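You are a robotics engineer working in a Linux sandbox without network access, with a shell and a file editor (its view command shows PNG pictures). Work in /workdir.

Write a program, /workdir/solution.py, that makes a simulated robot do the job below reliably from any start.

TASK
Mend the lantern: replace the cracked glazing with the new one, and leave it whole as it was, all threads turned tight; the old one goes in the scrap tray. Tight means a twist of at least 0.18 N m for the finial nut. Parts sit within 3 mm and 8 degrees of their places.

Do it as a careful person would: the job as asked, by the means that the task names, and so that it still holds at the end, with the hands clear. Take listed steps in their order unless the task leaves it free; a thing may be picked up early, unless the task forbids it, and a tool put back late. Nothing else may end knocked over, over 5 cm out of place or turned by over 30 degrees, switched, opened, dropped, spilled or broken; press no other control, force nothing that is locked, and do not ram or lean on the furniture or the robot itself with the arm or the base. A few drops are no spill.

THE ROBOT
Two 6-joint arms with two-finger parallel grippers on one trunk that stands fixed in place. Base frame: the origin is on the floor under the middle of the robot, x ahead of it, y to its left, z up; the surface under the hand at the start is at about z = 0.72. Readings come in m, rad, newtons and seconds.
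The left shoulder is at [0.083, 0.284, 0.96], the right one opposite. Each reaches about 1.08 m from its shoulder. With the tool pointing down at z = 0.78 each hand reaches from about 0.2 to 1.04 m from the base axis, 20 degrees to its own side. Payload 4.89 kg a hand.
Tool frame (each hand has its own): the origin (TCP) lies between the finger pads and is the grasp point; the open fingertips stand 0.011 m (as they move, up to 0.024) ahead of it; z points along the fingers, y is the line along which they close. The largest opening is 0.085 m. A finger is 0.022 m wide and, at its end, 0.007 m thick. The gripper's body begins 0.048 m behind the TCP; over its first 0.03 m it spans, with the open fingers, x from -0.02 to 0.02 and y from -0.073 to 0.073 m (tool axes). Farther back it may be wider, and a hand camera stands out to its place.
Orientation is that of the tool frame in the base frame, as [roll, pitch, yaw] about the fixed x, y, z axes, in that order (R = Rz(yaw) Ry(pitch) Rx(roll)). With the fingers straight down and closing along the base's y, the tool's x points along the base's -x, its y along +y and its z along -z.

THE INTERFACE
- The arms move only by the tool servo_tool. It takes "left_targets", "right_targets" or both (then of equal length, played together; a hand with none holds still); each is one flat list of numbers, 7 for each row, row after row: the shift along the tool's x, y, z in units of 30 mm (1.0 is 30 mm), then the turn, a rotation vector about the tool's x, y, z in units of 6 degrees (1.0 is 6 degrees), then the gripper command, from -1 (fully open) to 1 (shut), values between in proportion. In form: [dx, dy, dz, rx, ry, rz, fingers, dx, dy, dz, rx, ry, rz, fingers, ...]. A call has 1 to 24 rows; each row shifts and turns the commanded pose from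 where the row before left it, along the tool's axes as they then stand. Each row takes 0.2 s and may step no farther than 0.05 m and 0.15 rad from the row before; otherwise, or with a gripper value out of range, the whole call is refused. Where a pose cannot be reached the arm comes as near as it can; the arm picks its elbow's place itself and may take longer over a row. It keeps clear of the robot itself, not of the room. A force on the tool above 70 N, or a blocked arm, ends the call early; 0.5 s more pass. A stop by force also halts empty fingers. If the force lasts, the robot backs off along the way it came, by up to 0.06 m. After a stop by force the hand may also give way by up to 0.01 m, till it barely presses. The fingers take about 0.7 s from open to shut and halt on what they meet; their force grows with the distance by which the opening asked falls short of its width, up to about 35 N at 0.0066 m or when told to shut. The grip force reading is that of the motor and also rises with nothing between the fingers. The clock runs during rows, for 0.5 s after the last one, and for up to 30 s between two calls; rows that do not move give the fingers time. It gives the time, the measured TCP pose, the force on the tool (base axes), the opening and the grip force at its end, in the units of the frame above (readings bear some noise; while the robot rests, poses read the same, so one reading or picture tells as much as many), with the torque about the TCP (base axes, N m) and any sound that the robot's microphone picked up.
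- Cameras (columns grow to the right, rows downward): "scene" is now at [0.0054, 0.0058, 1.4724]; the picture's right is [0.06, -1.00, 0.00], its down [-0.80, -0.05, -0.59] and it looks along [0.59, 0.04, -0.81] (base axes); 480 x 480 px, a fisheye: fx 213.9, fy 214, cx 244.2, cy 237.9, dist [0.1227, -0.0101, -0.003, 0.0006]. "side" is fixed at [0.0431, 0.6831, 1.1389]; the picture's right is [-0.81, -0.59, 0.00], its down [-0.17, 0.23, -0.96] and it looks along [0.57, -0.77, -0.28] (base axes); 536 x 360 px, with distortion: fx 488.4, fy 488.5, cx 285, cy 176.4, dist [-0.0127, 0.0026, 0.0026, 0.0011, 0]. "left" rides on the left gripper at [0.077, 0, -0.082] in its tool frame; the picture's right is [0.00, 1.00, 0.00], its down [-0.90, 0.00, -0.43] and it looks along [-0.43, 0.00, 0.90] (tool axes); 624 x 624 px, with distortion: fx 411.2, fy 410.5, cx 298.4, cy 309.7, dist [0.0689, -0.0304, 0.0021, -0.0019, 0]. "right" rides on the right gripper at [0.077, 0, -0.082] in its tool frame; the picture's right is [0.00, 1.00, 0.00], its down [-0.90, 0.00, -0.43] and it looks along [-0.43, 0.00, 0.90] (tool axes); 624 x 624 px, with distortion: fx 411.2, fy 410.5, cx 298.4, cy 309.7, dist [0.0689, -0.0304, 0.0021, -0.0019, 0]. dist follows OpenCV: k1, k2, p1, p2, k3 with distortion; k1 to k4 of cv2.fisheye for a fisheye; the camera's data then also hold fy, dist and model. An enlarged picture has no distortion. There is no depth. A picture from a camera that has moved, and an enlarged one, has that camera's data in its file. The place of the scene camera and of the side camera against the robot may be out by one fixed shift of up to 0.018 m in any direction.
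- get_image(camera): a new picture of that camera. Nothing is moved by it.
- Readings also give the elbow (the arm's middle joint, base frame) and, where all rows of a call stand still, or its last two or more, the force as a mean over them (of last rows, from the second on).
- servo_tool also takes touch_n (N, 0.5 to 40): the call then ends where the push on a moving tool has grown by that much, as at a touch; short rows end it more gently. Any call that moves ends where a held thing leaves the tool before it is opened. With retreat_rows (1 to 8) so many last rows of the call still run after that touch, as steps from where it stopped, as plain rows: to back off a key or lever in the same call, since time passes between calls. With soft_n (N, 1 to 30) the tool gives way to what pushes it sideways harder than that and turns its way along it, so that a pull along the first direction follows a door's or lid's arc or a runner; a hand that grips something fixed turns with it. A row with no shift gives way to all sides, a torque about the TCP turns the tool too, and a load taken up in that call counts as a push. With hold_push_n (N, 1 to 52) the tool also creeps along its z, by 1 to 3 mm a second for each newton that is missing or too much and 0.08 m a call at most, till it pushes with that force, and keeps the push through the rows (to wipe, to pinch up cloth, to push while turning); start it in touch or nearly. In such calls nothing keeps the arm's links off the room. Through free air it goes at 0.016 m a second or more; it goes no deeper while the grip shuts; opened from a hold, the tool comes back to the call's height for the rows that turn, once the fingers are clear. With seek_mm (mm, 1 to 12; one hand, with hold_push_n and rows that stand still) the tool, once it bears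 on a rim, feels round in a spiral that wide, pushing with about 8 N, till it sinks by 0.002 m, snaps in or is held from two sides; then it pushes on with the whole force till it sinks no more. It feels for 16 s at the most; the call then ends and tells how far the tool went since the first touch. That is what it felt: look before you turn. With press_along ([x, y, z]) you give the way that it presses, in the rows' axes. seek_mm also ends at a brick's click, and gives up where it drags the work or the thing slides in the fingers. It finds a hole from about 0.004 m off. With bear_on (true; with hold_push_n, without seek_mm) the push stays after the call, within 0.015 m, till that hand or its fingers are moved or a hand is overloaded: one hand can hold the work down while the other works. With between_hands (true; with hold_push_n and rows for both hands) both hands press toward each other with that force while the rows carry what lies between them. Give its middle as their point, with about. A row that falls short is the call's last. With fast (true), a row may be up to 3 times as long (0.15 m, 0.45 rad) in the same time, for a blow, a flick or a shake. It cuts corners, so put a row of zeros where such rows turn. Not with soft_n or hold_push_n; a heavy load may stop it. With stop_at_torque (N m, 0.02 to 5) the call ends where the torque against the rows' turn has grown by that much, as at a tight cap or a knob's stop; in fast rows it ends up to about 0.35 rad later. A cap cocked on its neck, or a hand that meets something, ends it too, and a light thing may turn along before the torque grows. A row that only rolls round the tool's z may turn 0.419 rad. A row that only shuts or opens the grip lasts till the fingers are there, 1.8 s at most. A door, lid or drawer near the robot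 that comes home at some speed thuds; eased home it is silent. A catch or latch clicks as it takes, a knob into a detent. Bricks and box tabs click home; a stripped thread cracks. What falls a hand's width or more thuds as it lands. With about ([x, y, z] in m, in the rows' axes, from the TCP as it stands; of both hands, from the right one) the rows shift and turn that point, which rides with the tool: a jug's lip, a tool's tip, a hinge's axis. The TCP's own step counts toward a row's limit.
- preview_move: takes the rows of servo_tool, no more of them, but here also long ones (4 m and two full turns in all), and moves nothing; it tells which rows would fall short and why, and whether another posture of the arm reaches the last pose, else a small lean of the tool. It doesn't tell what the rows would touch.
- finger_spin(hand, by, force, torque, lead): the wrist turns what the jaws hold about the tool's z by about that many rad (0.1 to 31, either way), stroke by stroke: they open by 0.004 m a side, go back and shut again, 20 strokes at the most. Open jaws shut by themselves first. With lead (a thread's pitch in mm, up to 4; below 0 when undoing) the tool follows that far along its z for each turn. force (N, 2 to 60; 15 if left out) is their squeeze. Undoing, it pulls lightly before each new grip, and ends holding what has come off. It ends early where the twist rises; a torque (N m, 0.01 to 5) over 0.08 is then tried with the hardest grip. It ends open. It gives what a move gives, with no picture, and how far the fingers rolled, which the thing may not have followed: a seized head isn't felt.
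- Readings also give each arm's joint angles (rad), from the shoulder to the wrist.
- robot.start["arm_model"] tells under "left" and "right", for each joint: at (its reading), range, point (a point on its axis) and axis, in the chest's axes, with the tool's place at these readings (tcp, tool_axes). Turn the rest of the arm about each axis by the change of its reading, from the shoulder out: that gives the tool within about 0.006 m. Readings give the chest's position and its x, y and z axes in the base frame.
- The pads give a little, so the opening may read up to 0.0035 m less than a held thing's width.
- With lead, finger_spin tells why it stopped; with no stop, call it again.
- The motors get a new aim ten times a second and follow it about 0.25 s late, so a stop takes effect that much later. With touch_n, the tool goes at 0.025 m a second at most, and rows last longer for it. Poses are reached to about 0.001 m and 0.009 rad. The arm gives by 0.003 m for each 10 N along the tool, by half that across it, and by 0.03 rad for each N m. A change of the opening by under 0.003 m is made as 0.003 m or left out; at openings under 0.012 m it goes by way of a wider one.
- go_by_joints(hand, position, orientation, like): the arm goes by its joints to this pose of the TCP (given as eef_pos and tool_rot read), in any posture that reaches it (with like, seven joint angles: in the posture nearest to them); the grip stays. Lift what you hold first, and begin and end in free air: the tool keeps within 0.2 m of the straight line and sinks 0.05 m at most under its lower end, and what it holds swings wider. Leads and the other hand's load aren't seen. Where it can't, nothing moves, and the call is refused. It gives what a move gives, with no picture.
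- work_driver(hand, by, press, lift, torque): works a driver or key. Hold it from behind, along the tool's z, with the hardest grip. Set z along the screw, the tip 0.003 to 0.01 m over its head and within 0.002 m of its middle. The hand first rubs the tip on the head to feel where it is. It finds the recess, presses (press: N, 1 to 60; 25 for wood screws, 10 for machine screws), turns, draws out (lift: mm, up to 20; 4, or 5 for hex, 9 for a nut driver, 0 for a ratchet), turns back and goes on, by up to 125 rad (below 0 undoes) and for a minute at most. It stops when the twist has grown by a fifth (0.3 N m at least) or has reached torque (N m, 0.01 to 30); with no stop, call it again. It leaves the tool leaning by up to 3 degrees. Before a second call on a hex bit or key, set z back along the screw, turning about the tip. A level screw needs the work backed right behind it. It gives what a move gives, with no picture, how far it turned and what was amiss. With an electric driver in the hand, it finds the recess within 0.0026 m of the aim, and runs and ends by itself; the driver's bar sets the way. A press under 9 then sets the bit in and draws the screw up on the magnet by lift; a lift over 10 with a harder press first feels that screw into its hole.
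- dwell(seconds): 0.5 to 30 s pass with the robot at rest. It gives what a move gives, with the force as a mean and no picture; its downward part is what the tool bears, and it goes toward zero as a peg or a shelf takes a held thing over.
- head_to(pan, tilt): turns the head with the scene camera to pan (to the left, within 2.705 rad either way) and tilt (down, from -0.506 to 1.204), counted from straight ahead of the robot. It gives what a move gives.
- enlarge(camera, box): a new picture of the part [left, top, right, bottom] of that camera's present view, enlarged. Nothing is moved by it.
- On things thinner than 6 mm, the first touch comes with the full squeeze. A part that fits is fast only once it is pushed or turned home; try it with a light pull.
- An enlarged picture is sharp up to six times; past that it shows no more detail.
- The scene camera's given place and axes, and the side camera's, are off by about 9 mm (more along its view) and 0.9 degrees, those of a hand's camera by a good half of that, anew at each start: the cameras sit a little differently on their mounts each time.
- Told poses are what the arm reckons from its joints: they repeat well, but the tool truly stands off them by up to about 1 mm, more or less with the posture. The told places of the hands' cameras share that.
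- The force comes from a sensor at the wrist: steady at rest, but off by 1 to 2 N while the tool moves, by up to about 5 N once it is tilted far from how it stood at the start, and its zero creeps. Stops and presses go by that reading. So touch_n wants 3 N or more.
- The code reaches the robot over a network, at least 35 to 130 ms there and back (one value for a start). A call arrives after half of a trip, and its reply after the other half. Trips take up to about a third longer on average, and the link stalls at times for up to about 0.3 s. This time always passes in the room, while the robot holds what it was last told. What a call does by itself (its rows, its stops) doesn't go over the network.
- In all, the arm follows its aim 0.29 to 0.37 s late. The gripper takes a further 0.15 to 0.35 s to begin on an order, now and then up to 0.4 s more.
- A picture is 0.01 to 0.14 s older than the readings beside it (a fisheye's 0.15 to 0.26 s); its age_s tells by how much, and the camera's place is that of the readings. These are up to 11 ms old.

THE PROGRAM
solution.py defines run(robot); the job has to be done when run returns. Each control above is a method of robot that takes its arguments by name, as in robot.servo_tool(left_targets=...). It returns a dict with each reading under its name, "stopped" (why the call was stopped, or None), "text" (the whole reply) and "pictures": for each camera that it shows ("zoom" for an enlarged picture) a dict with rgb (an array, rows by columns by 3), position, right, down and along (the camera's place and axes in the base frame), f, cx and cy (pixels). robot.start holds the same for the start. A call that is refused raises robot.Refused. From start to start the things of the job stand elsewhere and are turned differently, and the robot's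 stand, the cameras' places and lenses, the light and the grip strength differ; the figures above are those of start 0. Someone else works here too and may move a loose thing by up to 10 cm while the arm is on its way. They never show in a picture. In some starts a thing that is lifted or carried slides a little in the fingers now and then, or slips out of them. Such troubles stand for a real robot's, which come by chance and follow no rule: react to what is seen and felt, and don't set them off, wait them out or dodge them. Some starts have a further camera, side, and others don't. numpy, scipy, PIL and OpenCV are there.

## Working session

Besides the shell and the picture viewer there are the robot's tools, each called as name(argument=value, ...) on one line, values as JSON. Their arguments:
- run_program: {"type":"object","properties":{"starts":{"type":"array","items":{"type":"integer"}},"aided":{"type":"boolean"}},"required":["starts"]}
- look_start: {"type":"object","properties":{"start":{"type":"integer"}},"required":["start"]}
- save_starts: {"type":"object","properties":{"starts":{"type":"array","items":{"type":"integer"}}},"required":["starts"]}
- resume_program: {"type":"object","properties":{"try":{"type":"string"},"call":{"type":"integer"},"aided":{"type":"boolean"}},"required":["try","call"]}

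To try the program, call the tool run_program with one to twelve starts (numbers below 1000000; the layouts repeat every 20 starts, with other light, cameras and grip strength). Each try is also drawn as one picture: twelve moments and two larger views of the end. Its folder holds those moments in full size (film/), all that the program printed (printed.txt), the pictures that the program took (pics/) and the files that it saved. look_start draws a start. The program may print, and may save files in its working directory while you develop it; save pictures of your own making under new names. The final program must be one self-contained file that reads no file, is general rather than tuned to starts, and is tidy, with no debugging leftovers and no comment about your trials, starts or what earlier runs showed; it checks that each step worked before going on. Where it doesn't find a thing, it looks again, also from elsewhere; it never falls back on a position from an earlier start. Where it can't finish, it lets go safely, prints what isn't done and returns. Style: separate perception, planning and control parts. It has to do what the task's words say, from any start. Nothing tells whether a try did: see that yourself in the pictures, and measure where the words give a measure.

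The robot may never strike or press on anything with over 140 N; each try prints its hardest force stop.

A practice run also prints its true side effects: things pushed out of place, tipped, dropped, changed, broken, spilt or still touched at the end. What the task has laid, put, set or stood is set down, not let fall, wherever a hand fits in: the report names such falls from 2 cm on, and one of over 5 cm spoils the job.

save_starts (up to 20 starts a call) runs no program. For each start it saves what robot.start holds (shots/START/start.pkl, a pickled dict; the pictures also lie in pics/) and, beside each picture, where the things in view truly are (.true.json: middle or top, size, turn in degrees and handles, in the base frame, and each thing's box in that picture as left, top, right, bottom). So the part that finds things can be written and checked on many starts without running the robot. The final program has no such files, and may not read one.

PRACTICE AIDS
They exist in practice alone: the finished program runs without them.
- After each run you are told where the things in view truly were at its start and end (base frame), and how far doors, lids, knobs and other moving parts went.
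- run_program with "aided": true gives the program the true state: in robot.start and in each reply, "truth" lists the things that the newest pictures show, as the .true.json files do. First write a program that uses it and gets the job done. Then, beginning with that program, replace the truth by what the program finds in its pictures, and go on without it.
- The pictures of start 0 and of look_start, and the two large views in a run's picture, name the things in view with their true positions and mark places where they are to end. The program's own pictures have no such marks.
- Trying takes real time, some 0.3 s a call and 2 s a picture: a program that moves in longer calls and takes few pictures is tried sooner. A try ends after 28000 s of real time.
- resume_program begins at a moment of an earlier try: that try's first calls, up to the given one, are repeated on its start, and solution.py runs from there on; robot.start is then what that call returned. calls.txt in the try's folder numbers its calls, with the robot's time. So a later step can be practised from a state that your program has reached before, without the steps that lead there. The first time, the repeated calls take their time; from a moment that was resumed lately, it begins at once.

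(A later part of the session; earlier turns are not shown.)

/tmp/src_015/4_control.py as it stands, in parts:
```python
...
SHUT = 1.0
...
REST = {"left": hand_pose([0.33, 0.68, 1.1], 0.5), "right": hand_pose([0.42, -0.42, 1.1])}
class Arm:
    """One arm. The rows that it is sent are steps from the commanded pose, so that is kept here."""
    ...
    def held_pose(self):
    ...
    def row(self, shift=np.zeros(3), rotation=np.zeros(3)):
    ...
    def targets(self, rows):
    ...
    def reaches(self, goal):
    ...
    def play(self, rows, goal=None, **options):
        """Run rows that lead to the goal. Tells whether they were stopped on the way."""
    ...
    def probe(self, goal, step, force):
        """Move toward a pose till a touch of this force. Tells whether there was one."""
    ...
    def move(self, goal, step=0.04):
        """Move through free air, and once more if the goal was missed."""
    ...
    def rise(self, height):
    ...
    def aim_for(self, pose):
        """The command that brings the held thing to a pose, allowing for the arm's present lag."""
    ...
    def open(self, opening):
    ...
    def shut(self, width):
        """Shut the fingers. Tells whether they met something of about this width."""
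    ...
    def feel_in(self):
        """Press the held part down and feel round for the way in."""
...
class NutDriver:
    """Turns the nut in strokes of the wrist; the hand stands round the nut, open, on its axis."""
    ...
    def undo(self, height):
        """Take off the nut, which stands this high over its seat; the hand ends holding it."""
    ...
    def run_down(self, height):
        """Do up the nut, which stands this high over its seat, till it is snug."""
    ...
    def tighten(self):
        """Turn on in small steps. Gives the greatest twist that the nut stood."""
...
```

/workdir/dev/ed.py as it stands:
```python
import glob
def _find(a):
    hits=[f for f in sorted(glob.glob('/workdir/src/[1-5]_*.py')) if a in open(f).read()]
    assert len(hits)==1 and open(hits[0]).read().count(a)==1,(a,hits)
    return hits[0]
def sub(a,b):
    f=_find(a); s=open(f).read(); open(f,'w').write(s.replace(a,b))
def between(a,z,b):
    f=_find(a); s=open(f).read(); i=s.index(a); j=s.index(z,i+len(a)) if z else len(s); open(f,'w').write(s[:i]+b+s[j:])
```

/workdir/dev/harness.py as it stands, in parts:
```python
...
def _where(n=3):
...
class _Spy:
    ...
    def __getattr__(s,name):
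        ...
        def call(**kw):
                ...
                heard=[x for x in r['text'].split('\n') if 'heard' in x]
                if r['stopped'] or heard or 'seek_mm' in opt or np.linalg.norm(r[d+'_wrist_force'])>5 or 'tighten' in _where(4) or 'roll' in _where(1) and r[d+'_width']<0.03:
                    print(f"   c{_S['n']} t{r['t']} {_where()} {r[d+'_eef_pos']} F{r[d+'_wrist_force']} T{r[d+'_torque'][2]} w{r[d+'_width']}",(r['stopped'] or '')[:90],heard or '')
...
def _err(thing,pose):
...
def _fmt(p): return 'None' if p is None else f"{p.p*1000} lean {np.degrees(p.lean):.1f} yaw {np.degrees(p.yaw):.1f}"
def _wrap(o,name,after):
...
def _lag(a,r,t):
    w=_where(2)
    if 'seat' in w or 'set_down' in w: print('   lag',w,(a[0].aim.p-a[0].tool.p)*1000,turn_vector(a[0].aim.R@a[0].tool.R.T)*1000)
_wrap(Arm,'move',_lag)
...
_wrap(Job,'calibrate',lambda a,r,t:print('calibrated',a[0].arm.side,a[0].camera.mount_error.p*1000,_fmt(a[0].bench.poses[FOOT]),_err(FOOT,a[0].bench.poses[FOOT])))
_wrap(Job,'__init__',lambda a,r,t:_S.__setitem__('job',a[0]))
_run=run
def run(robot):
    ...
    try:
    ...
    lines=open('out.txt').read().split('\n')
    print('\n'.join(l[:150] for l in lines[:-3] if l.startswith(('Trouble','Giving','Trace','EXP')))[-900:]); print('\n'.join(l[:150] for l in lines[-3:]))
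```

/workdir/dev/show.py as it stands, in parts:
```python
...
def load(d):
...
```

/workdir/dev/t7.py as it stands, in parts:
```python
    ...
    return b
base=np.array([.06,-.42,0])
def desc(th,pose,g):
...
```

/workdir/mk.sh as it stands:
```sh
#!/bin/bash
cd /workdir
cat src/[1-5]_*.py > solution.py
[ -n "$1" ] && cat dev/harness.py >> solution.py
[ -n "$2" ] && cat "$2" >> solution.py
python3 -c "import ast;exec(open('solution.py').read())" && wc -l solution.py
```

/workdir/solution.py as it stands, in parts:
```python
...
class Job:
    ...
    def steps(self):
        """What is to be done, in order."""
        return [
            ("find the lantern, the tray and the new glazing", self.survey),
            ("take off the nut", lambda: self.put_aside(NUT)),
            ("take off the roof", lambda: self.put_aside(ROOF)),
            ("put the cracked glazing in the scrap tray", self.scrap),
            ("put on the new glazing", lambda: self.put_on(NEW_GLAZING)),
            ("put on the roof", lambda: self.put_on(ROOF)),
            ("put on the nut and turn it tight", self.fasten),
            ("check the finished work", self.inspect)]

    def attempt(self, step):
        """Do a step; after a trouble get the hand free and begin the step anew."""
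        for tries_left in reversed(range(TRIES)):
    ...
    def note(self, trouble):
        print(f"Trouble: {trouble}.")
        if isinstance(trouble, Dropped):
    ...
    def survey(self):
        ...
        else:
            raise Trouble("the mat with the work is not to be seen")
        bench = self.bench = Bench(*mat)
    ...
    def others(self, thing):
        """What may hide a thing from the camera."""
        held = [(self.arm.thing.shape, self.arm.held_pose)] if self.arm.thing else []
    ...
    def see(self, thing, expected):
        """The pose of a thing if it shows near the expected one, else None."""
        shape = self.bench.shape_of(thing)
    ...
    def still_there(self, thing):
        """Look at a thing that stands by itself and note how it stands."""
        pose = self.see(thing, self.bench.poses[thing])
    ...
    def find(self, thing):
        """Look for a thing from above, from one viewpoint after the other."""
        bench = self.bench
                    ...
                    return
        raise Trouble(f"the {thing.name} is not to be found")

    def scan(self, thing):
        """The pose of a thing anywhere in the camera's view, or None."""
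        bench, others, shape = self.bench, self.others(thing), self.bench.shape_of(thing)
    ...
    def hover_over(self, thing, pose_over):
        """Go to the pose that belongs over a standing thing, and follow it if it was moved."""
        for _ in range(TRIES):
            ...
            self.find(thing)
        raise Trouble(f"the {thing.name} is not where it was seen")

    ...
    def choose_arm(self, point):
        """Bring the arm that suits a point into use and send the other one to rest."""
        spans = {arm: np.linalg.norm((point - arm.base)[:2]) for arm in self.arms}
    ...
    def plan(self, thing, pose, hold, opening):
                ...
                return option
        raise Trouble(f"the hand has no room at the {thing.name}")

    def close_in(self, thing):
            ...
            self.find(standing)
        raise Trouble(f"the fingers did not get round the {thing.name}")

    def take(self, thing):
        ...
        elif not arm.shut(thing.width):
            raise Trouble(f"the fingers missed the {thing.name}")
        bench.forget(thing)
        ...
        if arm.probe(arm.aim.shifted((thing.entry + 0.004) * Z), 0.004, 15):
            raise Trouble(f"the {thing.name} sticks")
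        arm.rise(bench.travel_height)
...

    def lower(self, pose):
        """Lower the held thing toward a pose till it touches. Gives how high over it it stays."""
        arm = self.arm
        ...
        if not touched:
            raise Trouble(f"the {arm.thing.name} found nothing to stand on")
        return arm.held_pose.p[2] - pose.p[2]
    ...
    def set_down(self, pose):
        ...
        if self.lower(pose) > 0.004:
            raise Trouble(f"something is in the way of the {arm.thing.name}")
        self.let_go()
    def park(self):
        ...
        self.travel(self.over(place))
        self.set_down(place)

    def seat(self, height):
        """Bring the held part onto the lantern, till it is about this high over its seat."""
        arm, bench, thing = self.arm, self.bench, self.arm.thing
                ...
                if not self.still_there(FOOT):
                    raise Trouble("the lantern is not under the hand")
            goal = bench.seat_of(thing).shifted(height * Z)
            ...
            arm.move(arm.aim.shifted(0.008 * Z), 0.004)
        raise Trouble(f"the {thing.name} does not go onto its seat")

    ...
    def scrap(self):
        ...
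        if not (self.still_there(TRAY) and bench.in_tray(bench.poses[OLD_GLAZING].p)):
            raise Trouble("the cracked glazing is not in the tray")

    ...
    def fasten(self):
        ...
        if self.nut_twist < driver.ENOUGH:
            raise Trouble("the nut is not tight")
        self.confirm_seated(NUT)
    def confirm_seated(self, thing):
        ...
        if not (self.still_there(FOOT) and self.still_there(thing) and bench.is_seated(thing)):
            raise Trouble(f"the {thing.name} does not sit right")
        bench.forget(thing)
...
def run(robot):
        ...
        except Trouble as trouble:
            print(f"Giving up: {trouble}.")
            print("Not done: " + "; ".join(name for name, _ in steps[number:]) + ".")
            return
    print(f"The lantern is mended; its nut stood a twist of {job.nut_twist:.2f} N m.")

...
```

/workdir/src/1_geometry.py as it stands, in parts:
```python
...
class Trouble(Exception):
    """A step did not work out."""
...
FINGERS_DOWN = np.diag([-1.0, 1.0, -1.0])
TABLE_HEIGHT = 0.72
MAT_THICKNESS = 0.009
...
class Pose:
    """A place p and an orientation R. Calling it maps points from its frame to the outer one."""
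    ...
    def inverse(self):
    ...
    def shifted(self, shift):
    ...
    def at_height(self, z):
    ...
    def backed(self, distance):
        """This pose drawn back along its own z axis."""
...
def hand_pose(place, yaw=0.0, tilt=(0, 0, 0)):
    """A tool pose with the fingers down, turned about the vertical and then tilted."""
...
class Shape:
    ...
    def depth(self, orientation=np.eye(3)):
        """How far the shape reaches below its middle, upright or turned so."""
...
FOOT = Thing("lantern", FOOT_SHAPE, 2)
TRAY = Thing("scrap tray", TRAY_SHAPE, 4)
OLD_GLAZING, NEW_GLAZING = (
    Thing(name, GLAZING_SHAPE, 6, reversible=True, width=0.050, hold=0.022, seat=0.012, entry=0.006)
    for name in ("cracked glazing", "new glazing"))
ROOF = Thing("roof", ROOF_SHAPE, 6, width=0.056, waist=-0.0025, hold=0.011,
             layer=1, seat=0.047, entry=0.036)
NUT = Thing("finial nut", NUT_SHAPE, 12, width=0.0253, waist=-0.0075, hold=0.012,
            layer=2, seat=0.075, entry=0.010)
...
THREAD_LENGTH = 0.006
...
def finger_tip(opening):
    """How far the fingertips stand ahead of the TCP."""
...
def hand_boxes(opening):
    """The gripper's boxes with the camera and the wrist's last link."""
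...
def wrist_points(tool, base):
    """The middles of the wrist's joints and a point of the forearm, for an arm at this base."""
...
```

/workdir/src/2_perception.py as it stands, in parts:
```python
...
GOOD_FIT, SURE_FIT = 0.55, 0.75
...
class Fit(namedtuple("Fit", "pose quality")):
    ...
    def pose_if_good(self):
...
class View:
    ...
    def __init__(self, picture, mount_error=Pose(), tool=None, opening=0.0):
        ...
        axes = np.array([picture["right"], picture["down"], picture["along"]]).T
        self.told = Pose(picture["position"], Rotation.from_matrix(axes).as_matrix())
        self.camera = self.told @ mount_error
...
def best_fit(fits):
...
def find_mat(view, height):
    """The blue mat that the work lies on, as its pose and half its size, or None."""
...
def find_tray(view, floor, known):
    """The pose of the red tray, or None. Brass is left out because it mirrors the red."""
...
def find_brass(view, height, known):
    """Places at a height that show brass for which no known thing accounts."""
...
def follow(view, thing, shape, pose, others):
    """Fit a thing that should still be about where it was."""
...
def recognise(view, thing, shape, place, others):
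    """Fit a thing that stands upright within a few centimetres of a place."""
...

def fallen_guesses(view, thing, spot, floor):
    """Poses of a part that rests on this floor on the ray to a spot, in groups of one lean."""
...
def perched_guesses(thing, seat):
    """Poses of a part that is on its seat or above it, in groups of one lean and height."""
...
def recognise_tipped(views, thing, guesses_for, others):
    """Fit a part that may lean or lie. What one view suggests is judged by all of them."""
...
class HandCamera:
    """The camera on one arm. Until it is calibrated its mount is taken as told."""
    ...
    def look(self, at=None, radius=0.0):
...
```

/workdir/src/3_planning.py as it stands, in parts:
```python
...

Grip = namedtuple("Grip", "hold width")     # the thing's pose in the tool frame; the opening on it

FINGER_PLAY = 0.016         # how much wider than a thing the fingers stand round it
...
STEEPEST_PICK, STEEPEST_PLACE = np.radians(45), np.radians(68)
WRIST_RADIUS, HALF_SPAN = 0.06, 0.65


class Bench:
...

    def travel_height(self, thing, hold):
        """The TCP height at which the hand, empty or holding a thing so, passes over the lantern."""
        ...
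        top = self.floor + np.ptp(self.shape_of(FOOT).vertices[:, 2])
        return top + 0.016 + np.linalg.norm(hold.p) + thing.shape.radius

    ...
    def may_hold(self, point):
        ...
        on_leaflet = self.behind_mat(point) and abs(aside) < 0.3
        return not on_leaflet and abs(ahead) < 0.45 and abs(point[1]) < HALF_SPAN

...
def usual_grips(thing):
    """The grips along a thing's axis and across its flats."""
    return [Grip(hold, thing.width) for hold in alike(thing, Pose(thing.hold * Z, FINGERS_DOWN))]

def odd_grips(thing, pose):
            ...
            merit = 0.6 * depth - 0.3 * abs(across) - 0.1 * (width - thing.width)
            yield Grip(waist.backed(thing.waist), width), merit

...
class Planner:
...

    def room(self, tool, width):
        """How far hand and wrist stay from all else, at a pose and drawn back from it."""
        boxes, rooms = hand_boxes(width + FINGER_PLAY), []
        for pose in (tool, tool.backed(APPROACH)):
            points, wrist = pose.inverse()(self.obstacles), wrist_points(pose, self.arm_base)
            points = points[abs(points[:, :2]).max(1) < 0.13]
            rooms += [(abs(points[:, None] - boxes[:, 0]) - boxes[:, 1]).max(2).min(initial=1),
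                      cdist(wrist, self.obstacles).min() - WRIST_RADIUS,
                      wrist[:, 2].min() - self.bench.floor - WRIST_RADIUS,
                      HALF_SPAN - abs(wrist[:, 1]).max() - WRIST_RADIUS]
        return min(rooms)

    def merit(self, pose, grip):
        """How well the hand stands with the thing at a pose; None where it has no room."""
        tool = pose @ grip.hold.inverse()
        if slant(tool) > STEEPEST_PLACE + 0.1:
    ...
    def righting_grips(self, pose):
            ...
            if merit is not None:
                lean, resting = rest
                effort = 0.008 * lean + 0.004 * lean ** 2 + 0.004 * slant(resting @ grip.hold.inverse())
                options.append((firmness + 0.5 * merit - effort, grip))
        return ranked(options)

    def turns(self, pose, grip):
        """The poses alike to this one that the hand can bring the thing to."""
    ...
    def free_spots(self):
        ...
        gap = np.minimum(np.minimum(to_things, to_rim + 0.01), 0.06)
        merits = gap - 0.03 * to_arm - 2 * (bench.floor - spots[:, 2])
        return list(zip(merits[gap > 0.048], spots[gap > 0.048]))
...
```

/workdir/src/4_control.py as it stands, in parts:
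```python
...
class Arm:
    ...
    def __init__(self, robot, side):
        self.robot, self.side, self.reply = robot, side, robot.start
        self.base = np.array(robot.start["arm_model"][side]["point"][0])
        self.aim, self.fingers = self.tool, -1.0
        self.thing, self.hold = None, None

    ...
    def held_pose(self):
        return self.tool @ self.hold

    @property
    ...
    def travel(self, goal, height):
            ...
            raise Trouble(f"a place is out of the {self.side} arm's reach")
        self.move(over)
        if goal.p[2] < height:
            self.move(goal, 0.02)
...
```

```bash
cd /workdir && cat > /tmp/d.py <<'EOF'
import json,cv2,numpy as np
ims=[]
for s in (0,2,7,9,12,17):
    im=cv2.imread(f'shots/{s}/pics/000_scene.png'); c=json.load(open(f'shots/{s}/pics/000_scene.json'))
    xs,ys=np.meshgrid(np.arange(1.2,0,-.0025),np.arange(.8,-.8,-.0025),indexing='ij')
    P=np.stack([xs,ys,0*xs+.72],-1).reshape(-1,3)-c['position']; R=np.array([c['right'],c['down'],c['along']])
    K=np.array([[c['f'],0,c['cx']],[0,c['fy'],c['cy']],[0,0,1]])
    u=cv2.fisheye.projectPoints((P@R.T)[None],np.zeros(3),np.zeros(3),K,np.array(c['dist'],float))[0].reshape(*xs.shape,2).astype(np.float32)
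    o=cv2.remap(im,u,None,cv2.INTER_LINEAR)
    for x in (.2,.3,.4): cv2.line(o,(0,int((1.2-x)/.0025)),(30,int((1.2-x)/.0025)),(0,255,255),1); cv2.line(o,(300,int((1.2-x)/.0025)),(340,int((1.2-x)/.0025)),(0,255,255),1); cv2.putText(o,str(x),(32,int((1.2-x)/.0025)),0,.4,(0,255,255))
    for y in (-.65,.65): cv2.line(o,(int((.8-y)/.0025),200),(int((.8-y)/.0025),400),(0,255,255),1)
    ims.append(o)
cv2.imwrite('v/m.png',np.vstack([np.hstack(ims[:3]),np.hstack(ims[3:])]))
EOF
python3 /tmp/d.py
```

```text
(no output)
```

View /workdir/v/m.png

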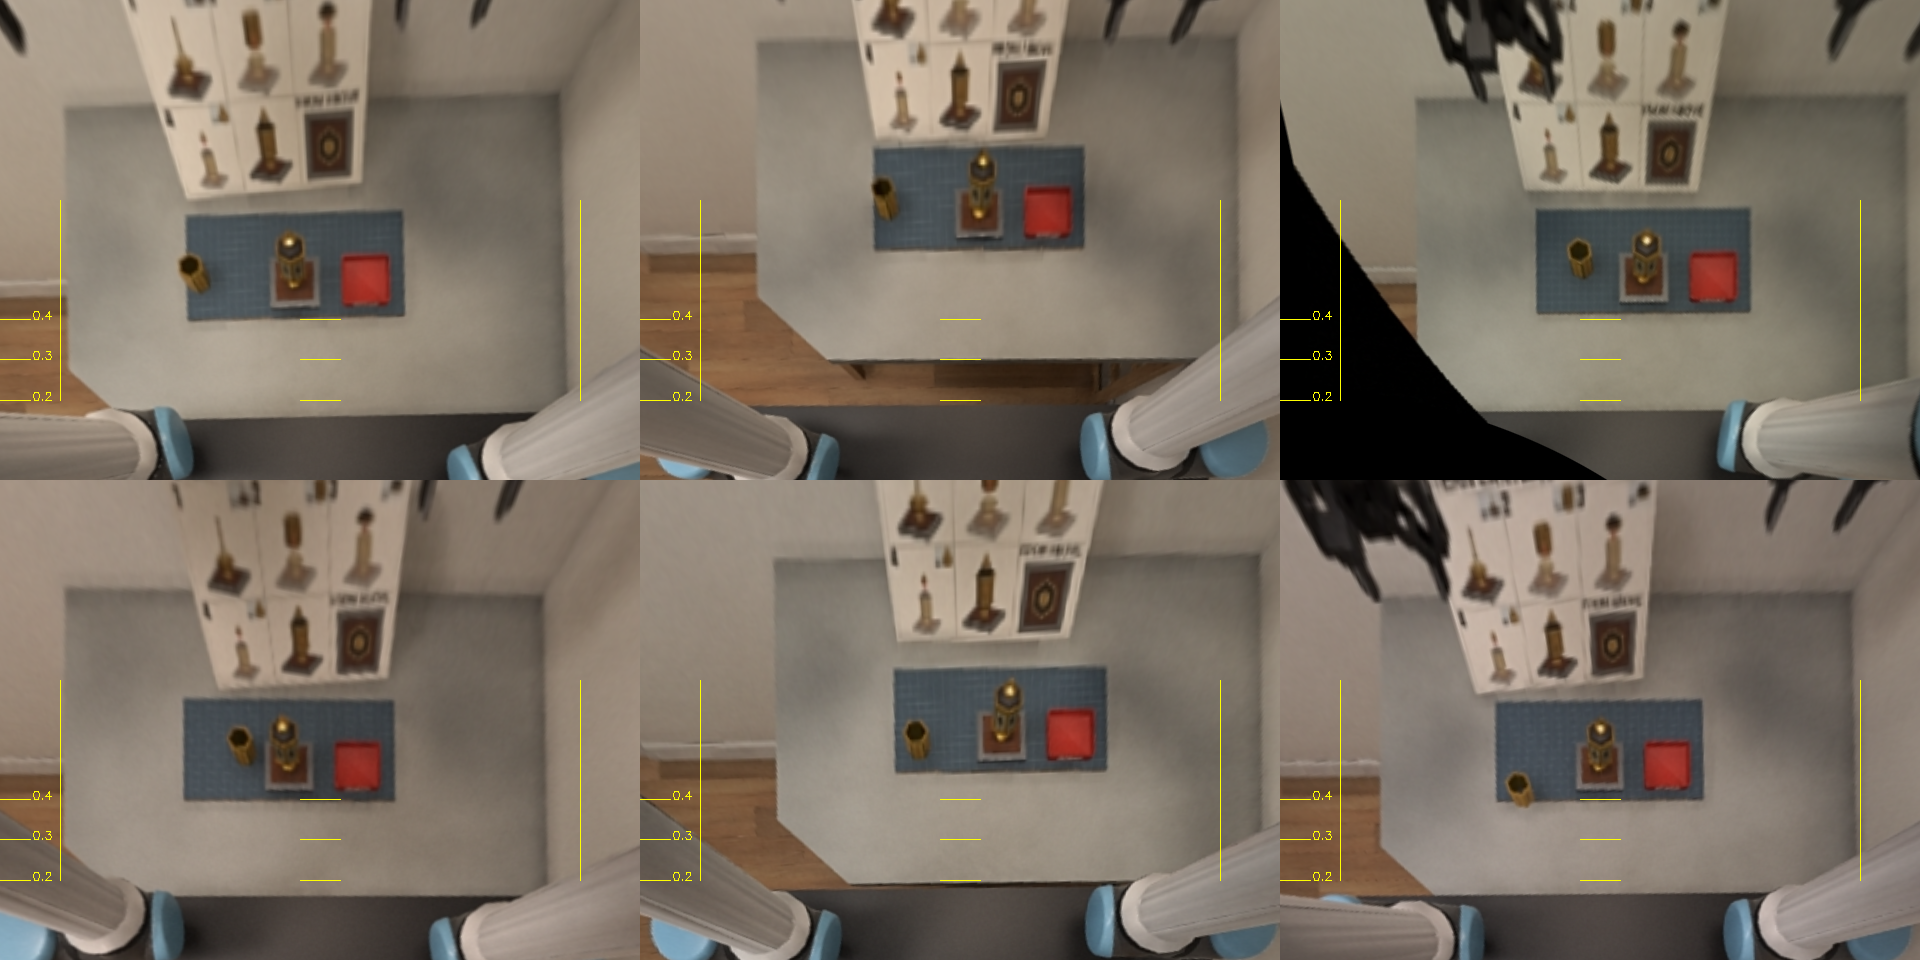

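```bash
cd /workdir && cat > /tmp/e3.py <<'EOF'
import sys; sys.path.insert(0,'/workdir/dev')
from ed import *
sub('WRIST_RADIUS, HALF_SPAN = 0.06, 0.65\n','''WRIST_RADIUS = 0.06
ARM_LENGTH = 0.815          # from an arm's base to the end of its forearm
TABLE_HALF_WIDTH = 0.63
''')
sub('abs(ahead) < 0.45 and abs(point[1]) < HALF_SPAN','abs(ahead) < 0.42 and abs(aside) < TABLE_HALF_WIDTH')
between('    def room(self, tool, width):','    def merit(','''    def room(self, tool, width):
        """How far hand and wrist stay from all else, at a pose and drawn back from it."""
        boxes, rooms = hand_boxes(width + FINGER_PLAY), []
        for pose in (tool, tool.backed(APPROACH)):
            points = pose.inverse()(self.obstacles)
            points = points[abs(points[:, :2]).max(1) < 0.13]
            wrist = wrist_points(pose, self.arm_base)
            _, aside, height = self.bench.mat.inverse()(wrist).T
            rooms += [(abs(points[:, None] - boxes[:, 0]) - boxes[:, 1]).max(2).min(initial=1),
                      cdist(wrist, self.obstacles).min() - WRIST_RADIUS,
                      min(height.min(), TABLE_HALF_WIDTH - abs(aside).max()) - WRIST_RADIUS,
                      ARM_LENGTH - np.linalg.norm(wrist[2] - self.arm_base)]
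        return min(rooms)

''')
sub('2 * (bench.floor - spots[:, 2])','1.3 * (bench.floor - spots[:, 2])')
between('                lean, resting = rest','        return ranked(options)\n\n    def turns','''                lean, hand_slant = rest[0], slant(rest[1] @ grip.hold.inverse())
                effort = 0.006 * lean + 0.004 * lean ** 2 + 0.004 * hand_slant ** 2
                options.append((firmness + 0.5 * merit - effort, grip))
''')
# ---------------- control
sub('''np.array(robot.start["arm_model"][side]["point"][0])''','''np.add(robot.start["chest position"], robot.start["arm_model"][side]["point"][0])''')
sub('self.thing, self.hold = None, None','self.thing, self.grip = None, None')
sub('return self.tool @ self.hold\n','return self.tool @ self.grip.hold\n')
sub('        self.move(over)\n','        self.move(over, 0.025 if self.thing else 0.04)\n')
EOF
python3 /tmp/e3.py; python3 - <<'EOF'
import pickle; st=pickle.load(open('/workdir/shots/0/start.pkl','rb')); print([k for k in st])
EOF
cat > src/5_job.py <<'EOF'


# ==================================================================================================
# The job
# ==================================================================================================

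TRIES = 6
HEAD_TURNS = ((0, 0.9), (0.35, 0.85), (-0.35, 0.85), (0, 0.65), (0, 1.15))
EASY_REACH = 0.84


class Job:
    def __init__(self, robot):
        self.robot, self.bench = robot, None
        self.arms = [Arm(robot, side) for side in ("right", "left")]
        self.cameras = {arm: HandCamera(robot, arm) for arm in self.arms}
        self.arm, self.nut_twist = self.arms[0], 0.0

    @property
    def camera(self):
        return self.cameras[self.arm]

    @property
    def travel_height(self):
        return self.bench.travel_height(self.arm.thing, self.arm.grip)

    def steps(self):
        """What is to be done, in order."""
        return [
            ("find the lantern, the tray and the new glazing", self.survey),
            ("take off the nut", lambda: self.put_aside(NUT)),
            ("take off the roof", lambda: self.put_aside(ROOF)),
            ("put the cracked glazing in the scrap tray", self.scrap),
            ("put on the new glazing", lambda: self.put_on(NEW_GLAZING)),
            ("put on the roof", lambda: self.put_on(ROOF)),
            ("put on the nut and turn it tight", self.fasten),
            ("check the finished work", self.inspect)]

    def attempt(self, step):
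        """Do a step; after a trouble get the hand free and begin the step anew."""
        for tries_left in reversed(range(TRIES)):
            try:
                return step()
            except (Trouble, self.robot.Refused) as trouble:
                self.note(trouble)
                self.free_hand()
                if not tries_left:
                    raise Trouble(trouble) from trouble

    def note(self, trouble):
        print(f"Trouble: {trouble}.")
        if isinstance(trouble, Dropped):
            self.bench.lost[trouble.thing] = self.arm.tool

    # ---- Finding things -------------------------------------------------------------------------

    def survey(self):
        for arm in self.arms:
            arm.travel(REST[arm.side], REST[arm.side].p[2])
        for pan, tilt in HEAD_TURNS:
            mat = find_mat(scene_view(self.robot, pan, tilt), TABLE_HEIGHT + MAT_THICKNESS)
            if mat:
                break
        else:
            raise Trouble("the mat with the work is not to be seen")
        bench = self.bench = Bench(*mat)
        self.find(FOOT)
        self.calibrate()
        floor = bench.poses[FOOT].p[2] - FOOT.shape.depth()
        self.travel(hand_pose(bench.mat([-0.06, 0, 0.37])))
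        bench.mat, bench.mat_half = (find_mat(self.camera.look(), floor)
                                     or (bench.mat.at_height(floor), bench.mat_half))
        self.find(TRAY)
        self.find(NEW_GLAZING)

    def calibrate(self):
        camera, bench = self.camera, self.bench
        lantern, views = bench.poses[FOOT], []
        camera.mount_error = Pose()
        for pose in calibration_poses(lantern.p):
            self.travel(pose)
            views.append(camera.look(lantern.p, 0.1))
        camera.mount_error, bench.poses[FOOT] = calibrate(views, bench.shape_of(FOOT), lantern)
        camera.calibrated = True

    def others(self, thing):
        """What may hide a thing from the camera."""
        held = [(self.arm.thing.shape, self.arm.held_pose)] if self.arm.thing else []
        return self.bench.placed(but=thing) + held

    def see(self, thing, expected):
        """The pose of a thing if it shows near the expected one, else None."""
        shape = self.bench.shape_of(thing)
        view = self.camera.look(expected.p, shape.radius + 0.02)
        if thing is TRAY:
            return find_tray(view, self.bench.floor, self.others(thing))
        return follow(view, thing, shape, expected, self.others(thing)).pose_if_good()

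    def still_there(self, thing):
        """Look at a thing that stands by itself and note how it stands."""
        pose = self.see(thing, self.bench.poses[thing])
        if pose is not None:
            self.bench.poses[thing] = pose
        return pose is not None

    def look_from(self, viewpoint):
        """Go to a viewpoint if it is in reach. Tells whether it is."""
        self.arm.rise(self.travel_height)
        in_reach = self.arm.reaches(viewpoint)
        if in_reach:
            self.travel(viewpoint)
        return in_reach

    def find(self, thing):
        """Look for a thing from above, from one viewpoint after the other."""
        bench = self.bench
        last = bench.poses.pop(thing, None) or bench.lost.get(thing, bench.mat)
        bench.lost[thing] = last
        for viewpoint in bench.viewpoints(last.p):
            pose = self.scan(thing) if self.look_from(viewpoint) else None
            if pose is not None:
                bench.poses[thing] = pose
                return
        raise Trouble(f"the {thing.name} is not to be found")

    def scan(self, thing):
        """The pose of a thing anywhere in the camera's view, or None."""
        bench, others, shape = self.bench, self.others(thing), self.bench.shape_of(thing)
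        wide = self.camera.look()
        if thing is TRAY:
            return find_tray(wide, bench.floor, others)
        height = bench.floor + shape.depth()
        spots = find_brass(wide, height + (0.04 if thing is FOOT else 0), others)
        spots = [np.r_[spot[:2], height] for spot in spots if bench.may_hold(spot)][:4]
        fit = best_fit(recognise(self.camera.look(spot, shape.radius + 0.04), thing, shape, spot, others)
                       for spot in spots)
        if thing is FOOT or fit.quality > SURE_FIT:
            return fit.pose_if_good()
        return self.examine(thing, spots)

    def examine(self, thing, spots):
        """The pose of a part that is on the lantern or lies in any way at a spot, or None."""
        bench, seat = self.bench, self.bench.seat_of(thing).p
        suspects = [(spot, functools.partial(fallen_guesses, thing, spot, bench.floor)) for spot in spots]
        if thing.layer == len(bench.stack):
            perch = (seat, lambda view: perched_guesses(thing, seat))
            suspects.insert(sum(np.linalg.norm((spot - seat)[:2]) > 0.06 for spot in spots[:1]), perch)
        for spot, guesses_for in suspects:
            views = [self.camera.look(spot, thing.shape.radius + 0.035)
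                     for viewpoint in bench.side_views(spot) if self.look_from(viewpoint)]
            pose = recognise_tipped(views, thing, guesses_for, self.others(thing)).pose_if_good()
            if pose is not None:
                return pose
        return None

    def hover_over(self, thing, pose_over):
        """Go to the pose that belongs over a standing thing, and follow it if it was moved."""
        for _ in range(TRIES):
            if thing in self.bench.poses:
                self.travel(pose_over())
                if self.still_there(thing):
                    return
            self.find(thing)
        raise Trouble(f"the {thing.name} is not where it was seen")

    # ---- Handling -------------------------------------------------------------------------------

    def travel(self, goal):
        by_leaflet = self.bench.behind_mat(goal.p) or self.bench.behind_mat(self.arm.aim.p)
        self.arm.travel(goal, self.travel_height + (0.13 if by_leaflet else 0))

    def above(self, point):
        return hand_pose(point).at_height(self.travel_height)

    def planner(self, thing):
        return Planner(self.bench, thing, self.arm.base)

    def first_in_reach(self, options, tool_for):
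        """The first of the ranked options for which the arm reaches its hand pose."""
        for option in options[:12] + options[12::len(options) // 20 + 1]:
            if self.arm.reaches(tool_for(option)):
                return option
        raise Trouble("the hand has no room")

    def choose_arm(self, point):
        """Bring the arm that suits a point into use and send the other one to rest."""
        spans = {arm: np.linalg.norm((point - arm.base)[:2]) for arm in self.arms}
        arm = min(self.arms, key=lambda arm: max(spans[arm], EASY_REACH))
        if arm is not self.arm:
            self.travel(REST[self.arm.side])
            self.arm = arm
        if not self.camera.calibrated:
            self.hover_over(FOOT, lambda: self.above(self.bench.poses[FOOT].p))
            self.calibrate()

    def close_in(self, thing):
        """Bring the open fingers round a thing. Gives the grip, and whether it is a usual one."""
        bench = self.bench
        standing = FOOT if thing in bench.stack else thing
        for _ in range(TRIES):
            if standing not in bench.poses:
                self.find(standing)
            self.choose_arm(bench.pose_of(thing).p)
            self.arm.open(thing.width + FINGER_PLAY)
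            self.hover_over(standing, lambda: self.above(bench.pose_of(thing).p))
            pose, planner = settled(thing, bench.pose_of(thing)), self.planner(thing)
            plain = planner.plain_grips(pose)
            grip = self.first_in_reach(plain or planner.righting_grips(pose),
                                       lambda grip: pose @ grip.hold.inverse())
            if self.approach(thing, pose, grip):
                return grip, bool(plain)
            self.find(standing)
        raise Trouble(f"the fingers did not get round the {thing.name}")

    def approach(self, thing, pose, grip):
        """Move in for a grip, looking again on the way. Tells whether the hand got there."""
        arm, touched = self.arm, False
        arm.open(grip.width + FINGER_PLAY)
        self.travel((pose @ grip.hold.inverse()).backed(APPROACH))
        for _ in range(4):
            pose = self.see(thing, pose)
            if pose is None:
                break
            tool = settled(thing, pose) @ grip.hold.inverse()
            if np.linalg.norm(tool.p - arm.aim.p) < (0.003 if touched else 0.0015):
                arm.grip = Grip(arm.tool.inverse() @ pose, grip.width)
                return True
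            if touched:
                break
            touched = arm.probe(tool, 0.005, 6)
        arm.move(arm.aim.backed(0.02), 0.01)
        return False

    def pick(self, thing):
        """Lift a thing from wherever it is. Tells whether the hand has it in its usual grip."""
        grip, usual = self.close_in(thing)
        arm, bench = self.arm, self.bench
        if thing is NUT and usual and bench.on_thread(arm.held_pose):
            NutDriver(arm).undo(arm.held_pose.p[2] - bench.seat_of(NUT).p[2])
        elif not arm.shut(grip.width):
            raise Trouble(f"the fingers missed the {thing.name}")
        bench.forget(thing)
        arm.thing, arm.grip = thing, grip
        if arm.probe(arm.aim.backed(max(thing.entry + 0.004, 0.02)), 0.004, 15):
            raise Trouble(f"the {thing.name} sticks")
        arm.rise(self.travel_height)
        self.check_hold()
        return usual

    def take(self, thing):
        """Get a thing into its usual grip; one that lies or is cramped is first stood elsewhere."""
        for _ in range(TRIES):
            if self.pick(thing):
                return
            self.park()
        raise Trouble(f"the {thing.name} does not stand up")

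    def check_hold(self):
        """Measure how the held thing sits between the fingers. Tells whether it shows there."""
        arm = self.arm
        hold = self.camera.measure_hold(arm.thing, arm.grip.hold)
        if hold is None:
            arm.play([arm.row()], arm.aim)
        else:
            arm.grip = Grip(hold, arm.opening)
        return hold is not None

    def over(self, options):
        """The hand pose at travel height over the first of the poses that the held thing gets to."""
        to_tool = self.arm.grip.hold.inverse()
        return (self.first_in_reach(options, lambda pose: pose @ to_tool) @ to_tool
                ).at_height(self.travel_height)

    def over_any_turn(self, pose):
        return self.over(self.planner(self.arm.thing).turns(pose, self.arm.grip))

    def lower(self, pose):
        """Lower the held thing toward a pose till it touches. Gives how high over it it stays."""
        arm = self.arm
        pose = nearest_alike(arm.thing, pose, arm.held_pose)
        touched = arm.probe(arm.aim_for(pose.shifted(-0.005 * Z)), 0.003, 5)
        self.check_hold()
        if not touched:
            raise Trouble(f"the {arm.thing.name} found nothing to stand on")
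        return arm.held_pose.p[2] - pose.p[2]

    def let_go(self):
        """Open, draw back and see how the thing has come to rest."""
        arm, thing = self.arm, self.arm.thing
        self.bench.poses[thing] = arm.held_pose
        arm.open(arm.opening + FINGER_PLAY)
        arm.move(arm.aim.backed(APPROACH), 0.015)
        if not self.still_there(thing):
            self.find(thing)

    def set_down(self, pose):
        """Leave the held thing at a pose under the hand."""
        arm = self.arm
        pose = nearest_alike(arm.thing, pose, arm.held_pose)
        arm.move(arm.aim_for(pose.shifted(0.06 * Z)), 0.02)
        self.check_hold()
        if self.lower(pose) > 0.008:
            self.bench.blocked.append(pose.p)
            raise Trouble(f"something is in the way of the {arm.thing.name}")
        self.let_go()

    def park(self):
        """Leave the held thing at a clear place, as upright as the grip allows."""
        arm, to_tool = self.arm, self.arm.grip.hold.inverse()
        place = self.first_in_reach(self.planner(arm.thing).places(arm.grip),
                                    lambda pose: pose @ to_tool)
        self.travel((place @ to_tool).at_height(self.travel_height))
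        self.set_down(place)

    def leave_below(self):
        """Lower the held thing onto whatever is under it and let go."""
        self.arm.probe(self.arm.aim.at_height(self.bench.floor), 0.004, 5)
        self.let_go()

    def seat(self, height):
        """Bring the held part onto the lantern, till it is about this high over its seat."""
        arm, bench, thing = self.arm, self.bench, self.arm.thing
        self.hover_over(FOOT, lambda: self.over_any_turn(bench.seat_of(thing)))
        for _ in range(4):
            for _ in range(2):
                if not self.check_hold():
                    raise Trouble(f"the {thing.name} does not show between the fingers")
                seat = nearest_alike(thing, bench.seat_of(thing), arm.held_pose)
                arm.move(arm.aim_for(seat.shifted((thing.entry + 0.01) * Z)), 0.012)
                if not self.still_there(FOOT):
                    raise Trouble("the lantern is not under the hand")
            goal = bench.seat_of(thing).shifted(height * Z)
            if self.lower(goal) > 0.0015:
                arm.feel_in()
                self.check_hold()
            if arm.held_pose.p[2] - goal.p[2] < 0.0015:
                return
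            arm.move(arm.aim.shifted(0.008 * Z), 0.004)
        raise Trouble(f"the {thing.name} does not go onto its seat")

    def free_hand(self):
        """Set down whatever is held, open the fingers and lift the hand clear."""
        arm = self.arm
        for set_down in (self.park, self.park, self.leave_below, self.leave_below):
            try:
                if arm.thing:
                    arm.rise(self.travel_height)
                    set_down()
                if arm.fingers == SHUT:
                    arm.open(arm.opening + FINGER_PLAY)
                if self.bench:
                    arm.rise(self.travel_height)
                return
            except (Trouble, self.robot.Refused) as trouble:
                self.note(trouble)

    # ---- The steps ------------------------------------------------------------------------------

    def put_aside(self, thing):
        self.pick(thing)
        self.park()

    def scrap(self):
        bench = self.bench
        self.take(OLD_GLAZING)
        self.hover_over(TRAY, lambda: self.over_any_turn(bench.scrap_place()))
        self.set_down(bench.scrap_place())
        if not self.is_scrapped():
            raise Trouble("the cracked glazing is not in the tray")

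    def is_scrapped(self):
        return (self.still_there(TRAY) and self.still_there(OLD_GLAZING)
                and self.bench.in_tray(self.bench.poses[OLD_GLAZING].p))

    def put_on(self, thing):
        self.take(thing)
        self.seat(0.0)
        self.let_go()
        self.confirm_seated(thing)

    def fasten(self):
        self.take(NUT)
        self.seat(THREAD_LENGTH)
        self.let_go()
        _, usual = self.close_in(NUT)
        arm, driver = self.arm, NutDriver(self.arm)
        if not (usual and self.bench.on_thread(arm.held_pose)):
            raise Trouble("the nut did not stay on the post")
        driver.run_down(arm.held_pose.p[2] - self.bench.seat_of(NUT).p[2])
        self.nut_twist = driver.tighten()
        arm.move(arm.aim.backed(APPROACH), 0.01)
        if self.nut_twist < driver.ENOUGH:
            raise Trouble("the nut is not tight")
        self.confirm_seated(NUT)

    def confirm_seated(self, thing):
        bench = self.bench
        if not (self.still_there(FOOT) and self.still_there(thing) and bench.is_seated(thing)):
            raise Trouble(f"the {thing.name} does not sit right")
        bench.forget(thing)
        bench.stack += (thing,)

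    def inspect(self):
        """A last look at the tray and at the lantern; then the hand is taken well clear."""
        bench = self.bench
        self.hover_over(TRAY, lambda: self.above(bench.poses[TRAY].p))
        self.hover_over(OLD_GLAZING, lambda: self.above(bench.poses[OLD_GLAZING].p))
        if not bench.in_tray(bench.poses[OLD_GLAZING].p):
            self.scrap()
        self.hover_over(FOOT, lambda: self.above(bench.poses[FOOT].p))
        self.travel(REST[self.arm.side])


def run(robot):
    job = Job(robot)
    steps = job.steps()
    for number, (_, step) in enumerate(steps):
        try:
            job.attempt(step)
        except Trouble as trouble:
            print(f"Giving up: {trouble}.")
            print("Not done: " + "; ".join(name for name, _ in steps[number:]) + ".")
            return
    print(f"The lantern is mended; its nut stood a twist of {job.nut_twist:.2f} N m.")
EOF
cat > /tmp/e4.py <<'EOF'
import sys; sys.path.insert(0,'/workdir/dev')
from ed import *
sub('def travel_height(self, thing, hold):','def travel_height(self, thing, grip):')
sub('np.linalg.norm(hold.p) + thing.shape.radius','np.linalg.norm(grip.hold.p) + thing.shape.radius')
sub('def fallen_guesses(view, thing, spot, floor):','def fallen_guesses(thing, spot, floor, view):')
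between('    def over(self, options):','    def lower(','''    def plan_carry(self, options):
        """The first of the poses that the held thing gets to, and the hand pose high over it."""
        to_tool = self.arm.grip.hold.inverse()
        pose = self.first_in_reach(options, lambda option: option @ to_tool)
        return pose, (pose @ to_tool).at_height(self.travel_height)

    def over_any_turn(self, pose):
        return self.plan_carry(self.planner(self.arm.thing).turns(pose, self.arm.grip))[1]

''')
between('        arm, to_tool = self.arm, self.arm.grip.hold.inverse()','        self.set_down(place)','''        place, over = self.plan_carry(self.planner(self.arm.thing).places(self.arm.grip))
        self.travel(over)
''')
EOF
python3 /tmp/e4.py; sed -i 's/base=np.array(\[.06,-.42,0\])/base=np.array([.06,-.42,.96])/' dev/t7.py; python3 dev/t7.py
```

```text
['stopped', 'text', 't', 'left_eef_pos', 'left_tool_rot', 'left_wrist_force', 'left_torque', 'left_width', 'left_finger_force', 'left_joint angles', 'left_elbow', 'right_eef_pos', 'right_tool_rot', 'right_wrist_force', 'right_torque', 'right_width', 'right_finger_force', 'right_joint angles', 'right_elbow', 'chest position', 'chest axes', 'head pan, tilt', 'pictures', 'arm_model']
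finial nut lean 0 12 slant 0 head -7 w 25 across 0 depth 5 rest 0 -> 938 [ 115. -200.   15.] slant 0 [ 0.  0. -1.] 0.0 1.7
finial nut lean 122 132 slant 25 head 113 w 25 across -4 depth 5 rest 30 -> 244 [-145.  -260.     7.9] slant 68 [ 0.5  0.8 -0.4] 0.5 2.2
finial nut lean 90 143 slant 38 head -67 w 25 across 0 depth 5 rest 30 -> 749 [ 115.  -200.    16.9] slant 22 [ 0.4  0.  -0.9] 0.5 1.7
roof lean 0 6 slant 0 head 23 w 56 across 0 depth 7 rest 0 -> 920 [ 115. -200.   13.] slant 0 [ 0.  0. -1.] 0.0 1.1
roof lean 180 1143 slant 22 head -7 w 65 across 4 depth 12 rest 90 -> 207 [-145. -260.   19.] slant 68 [ 0.5  0.8 -0.4] 2.1 1.5
roof lean 90 361 slant 38 head 60 w 65 across 0 depth 12 rest 20 -> 568 [ 115.  -160.    19.4] slant 32 [ 0.5  0.  -0.8] 0.4 1.3
roof lean 90 294 slant 38 head -67 w 65 across 0 depth 12 rest 20 -> 568 [ 115.  -160.    19.4] slant 32 [ 0.5  0.  -0.8] 0.7 1.3
cracked glazing lean 90 299 slant 15 head -67 w 58 across 0 depth 12 rest 10 -> 343 [-145.  -240.    22.9] slant 65 [ 0.   0.9 -0.4] 0.5 1.3
finial nut lean 0 12 slant 0 head -7 w 25 across 0 depth 5 rest 0 -> 788 [ 115. -200.   15.] slant 0 [ 0.  0. -1.] 0.0 1.0
finial nut lean 122 132 slant 25 head 113 w 25 across -4 depth 5 rest 30 -> 114 [-145.  -260.     7.9] slant 68 [-0.8  0.5 -0.4] 0.3 1.4
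finial nut lean 90 143 slant 38 head -67 w 25 across 0 depth 5 rest 30 -> 639 [ 115.  -200.    16.9] slant 22 [ 0.4  0.  -0.9] 0.3 1.0
roof lean 0 6 slant 0 head 23 w 56 across 0 depth 7 rest 0 -> 790 [ 115. -200.   13.] slant 0 [ 0.  0. -1.] 0.0 0.9
roof lean 180 1065 slant 22 head -7 w 65 across 4 depth 12 rest 90 -> 101 [-145. -260.   19.] slant 68 [ 0.5 -0.8 -0.4] 2.1 1.3
roof lean 90 360 slant 45 head -60 w 65 across 0 depth 12 rest 20 -> 610 [ 115.  -200.    19.4] slant 25 [ 0.4  0.  -0.9] 0.3 1.0
roof lean 90 288 slant 38 head -67 w 65 across 0 depth 12 rest 20 -> 469 [-145.  -260.    10.4] slant 32 [ 0.5  0.  -0.8] 0.7 1.1
cracked glazing lean 90 299 slant 15 head -67 w 58 across 0 depth 12 rest 10 -> 201 [-145.  -260.    22.9] slant 65 [ 0.5 -0.8 -0.4] 0.5 1.3
```

```bash
cd /workdir && cat > /tmp/e5.py <<'EOF'
import sys; sys.path.insert(0,'/workdir/dev')
from ed import *
sub('''Grip = namedtuple("Grip", "hold width")     # the thing's pose in the tool frame; the opening on it
''','''# The thing's pose in the tool frame, the opening on it, and whether it is held from its top.
Grip = namedtuple("Grip", "hold width usual")
''')
sub('''    return [Grip(hold, thing.width) for hold in alike(thing, Pose(thing.hold * Z, FINGERS_DOWN))]''',
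'''    holds = alike(thing, Pose(thing.hold * Z, FINGERS_DOWN))
    return [Grip(hold, thing.width, True) for hold in holds]''')
sub('yield Grip(waist.backed(thing.waist), width), merit','yield Grip(waist.backed(thing.waist), width, False), merit')
sub('''"""Bring the open fingers round a thing. Gives the grip, and whether it is a usual one."""''','''"""Bring the open fingers round a thing. Gives its pose and the grip to be had."""''')
between('            plain = planner.plain_grips(pose)','            self.find(standing)\n        raise','''            grip = self.first_in_reach(planner.plain_grips(pose) or planner.righting_grips(pose),
                                       lambda grip: pose @ grip.hold.inverse())
            pose = self.approach(thing, pose, grip)
            if pose is not None:
                return pose, grip
''')
sub('''looking again on the way. Tells whether the hand got there."""''','''looking again on the way. Gives the thing's pose or None."""''')
sub('''                arm.grip = Grip(arm.tool.inverse() @ pose, grip.width)
                return True
''','''                return pose
''')
sub('''        arm.move(arm.aim.backed(0.02), 0.01)
        return False
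''','''        arm.move(arm.aim.backed(0.02), 0.01)
        return None
''')
between('        """Lift a thing from wherever it is. Tells','        elif not arm.shut(grip.width)','''        """Lift a thing from the lantern or from wherever it is."""
        pose, grip = self.close_in(thing)
        arm, bench = self.arm, self.bench
        if thing is NUT and grip.usual and bench.on_thread(pose):
            NutDriver(arm).undo(pose.p[2] - bench.seat_of(NUT).p[2])
''')
sub('''        self.check_hold()
        return usual
''','''        self.check_hold()
''')
sub('''            if self.pick(thing):
                return
''','''            self.pick(thing)
            if self.arm.grip.usual:
                return
''')
sub('arm.grip = Grip(hold, arm.opening)','arm.grip = arm.grip._replace(hold=hold, width=arm.opening)')
sub('_, usual = self.close_in(NUT)','pose, grip = self.close_in(NUT)')
sub('if not (usual and self.bench.on_thread(arm.held_pose)):','if not (grip.usual and self.bench.on_thread(pose)):')
sub('driver.run_down(arm.held_pose.p[2]','driver.run_down(pose.p[2]')
EOF
python3 /tmp/e5.py
python3 - <<'EOF'
s=open('/workdir/dev/harness.py').read()
s=s.replace("_wrap(Job,'__init__'","""def _app(f):
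    def wrapper(j,th,pose,g):
        tool=pose@g.hold.inverse(); w=g.hold(th.waist*Z); r=best_rest(th,g)
        print(f"grip {th.name} {j.arm.side} usual {g.usual} slant {np.degrees(slant(tool)):.0f} head {np.degrees(heading(tool)):.0f} w {g.width*1000:.0f} across {w[0]*1000:.0f} depth {(finger_tip(g.width)-w[2])*1000:.0f} rest {r and np.degrees(r[0]):.0f} room {j.planner(th).room(tool,g.width)*1000:.1f}")
        return f(j,th,pose,g)
    return wrapper
Job.approach=_app(Job.approach)
_wrap(Job,'plan_carry',lambda a,r,t:print(f"carry {a[0].arm.thing.name} to {_fmt(r[0])} slant {np.degrees(slant(r[1])):.0f} axis {r[1].axis} of {len(a[1])}"))
_wrap(globals(),'recognise_tipped',lambda a,r,t:print(f"p{len(_LOG)-1} tipped {a[1].name} views {len(a[0])} q{r.quality:.2f} {_fmt(r.pose)} {_err(a[1],r.pose)} cpu {t:.0f}"))
_wrap(Job,'__init__'""")
s=s.replace("""if 'seat' in w or 'set_down' in w: print(""","""if 0: print(""")
s=s.replace("""or 'tighten' in _where(4) or 'roll' in _where(1) and r[d+'_width']<0.03:""",""":""")
s=s.replace("if r['stopped'] or heard or","if r['stopped'] and 'lower' not in _where() or heard or")
open('/workdir/dev/harness.py','w').write(s)
EOF
cat > dev/drop.py <<'EOF'


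# ---- drop experiment: each part is let fall once, tilted, to practise the recovery ----
_rng=None; _done=set(); DROP=(NUT,ROOF,OLD_GLAZING,NEW_GLAZING); TILT=(0.3,1.0); SPREAD=0.16
def _pick(f):
    def wrapper(j,th):
        global _rng
        f(j,th)
        if _rng is None: _rng=np.random.default_rng(int(j.robot.start['pictures']['scene']['rgb'].sum())%100000)
        if th in _done or th not in DROP: return
        _done.add(th); a=j.arm; L=j.bench.poses[FOOT].p
        goal={NUT:(.115,-.2),ROOF:(.115,-.12),OLD_GLAZING:(0,-.165),NEW_GLAZING:(0,.17)}[th]
        p=L+np.r_[goal,0]*_rng.uniform(.35,1); p[2]=a.aim.p[2]
        way=_rng.choice([-1,1]); ang=_rng.uniform(*TILT)
        a.move(hand_pose(p,_rng.uniform(-1,1),way*ang*X))
        a.fingers=-1.0; a.reply=j.robot.servo_tool(**a.targets([a.row()]*5))
        print(f"EXP drop {th.name} at {(p-L)*1000} tilt {np.degrees(ang):.0f}")
        a.fingers=SHUT; a.aim=a.tool; a.play([a.row()],a.aim)
    return wrapper
Job.pick=_pick(Job.pick)
def _rep(a,r,t):
    th=a[1]
    if th in _done and (th,1) not in _done:
        _done.add((th,1)); p=a[0].bench.poses[th]; print(f"EXP  found at {(p.p-a[0].bench.poses[FOOT].at_height(.729).p)*1000} lean {np.degrees(p.lean):.0f} {_err(th,p)}")
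_wrap(Job,'find',_rep)
EOF
sed -i "s/\[-900:\]/[-1500:]/; s/'Giving','Trace','EXP'/'Giving','Trace','EXP  '/" dev/harness.py; ./mk.sh dev dev/drop.py
```

```text
1636 solution.py
```

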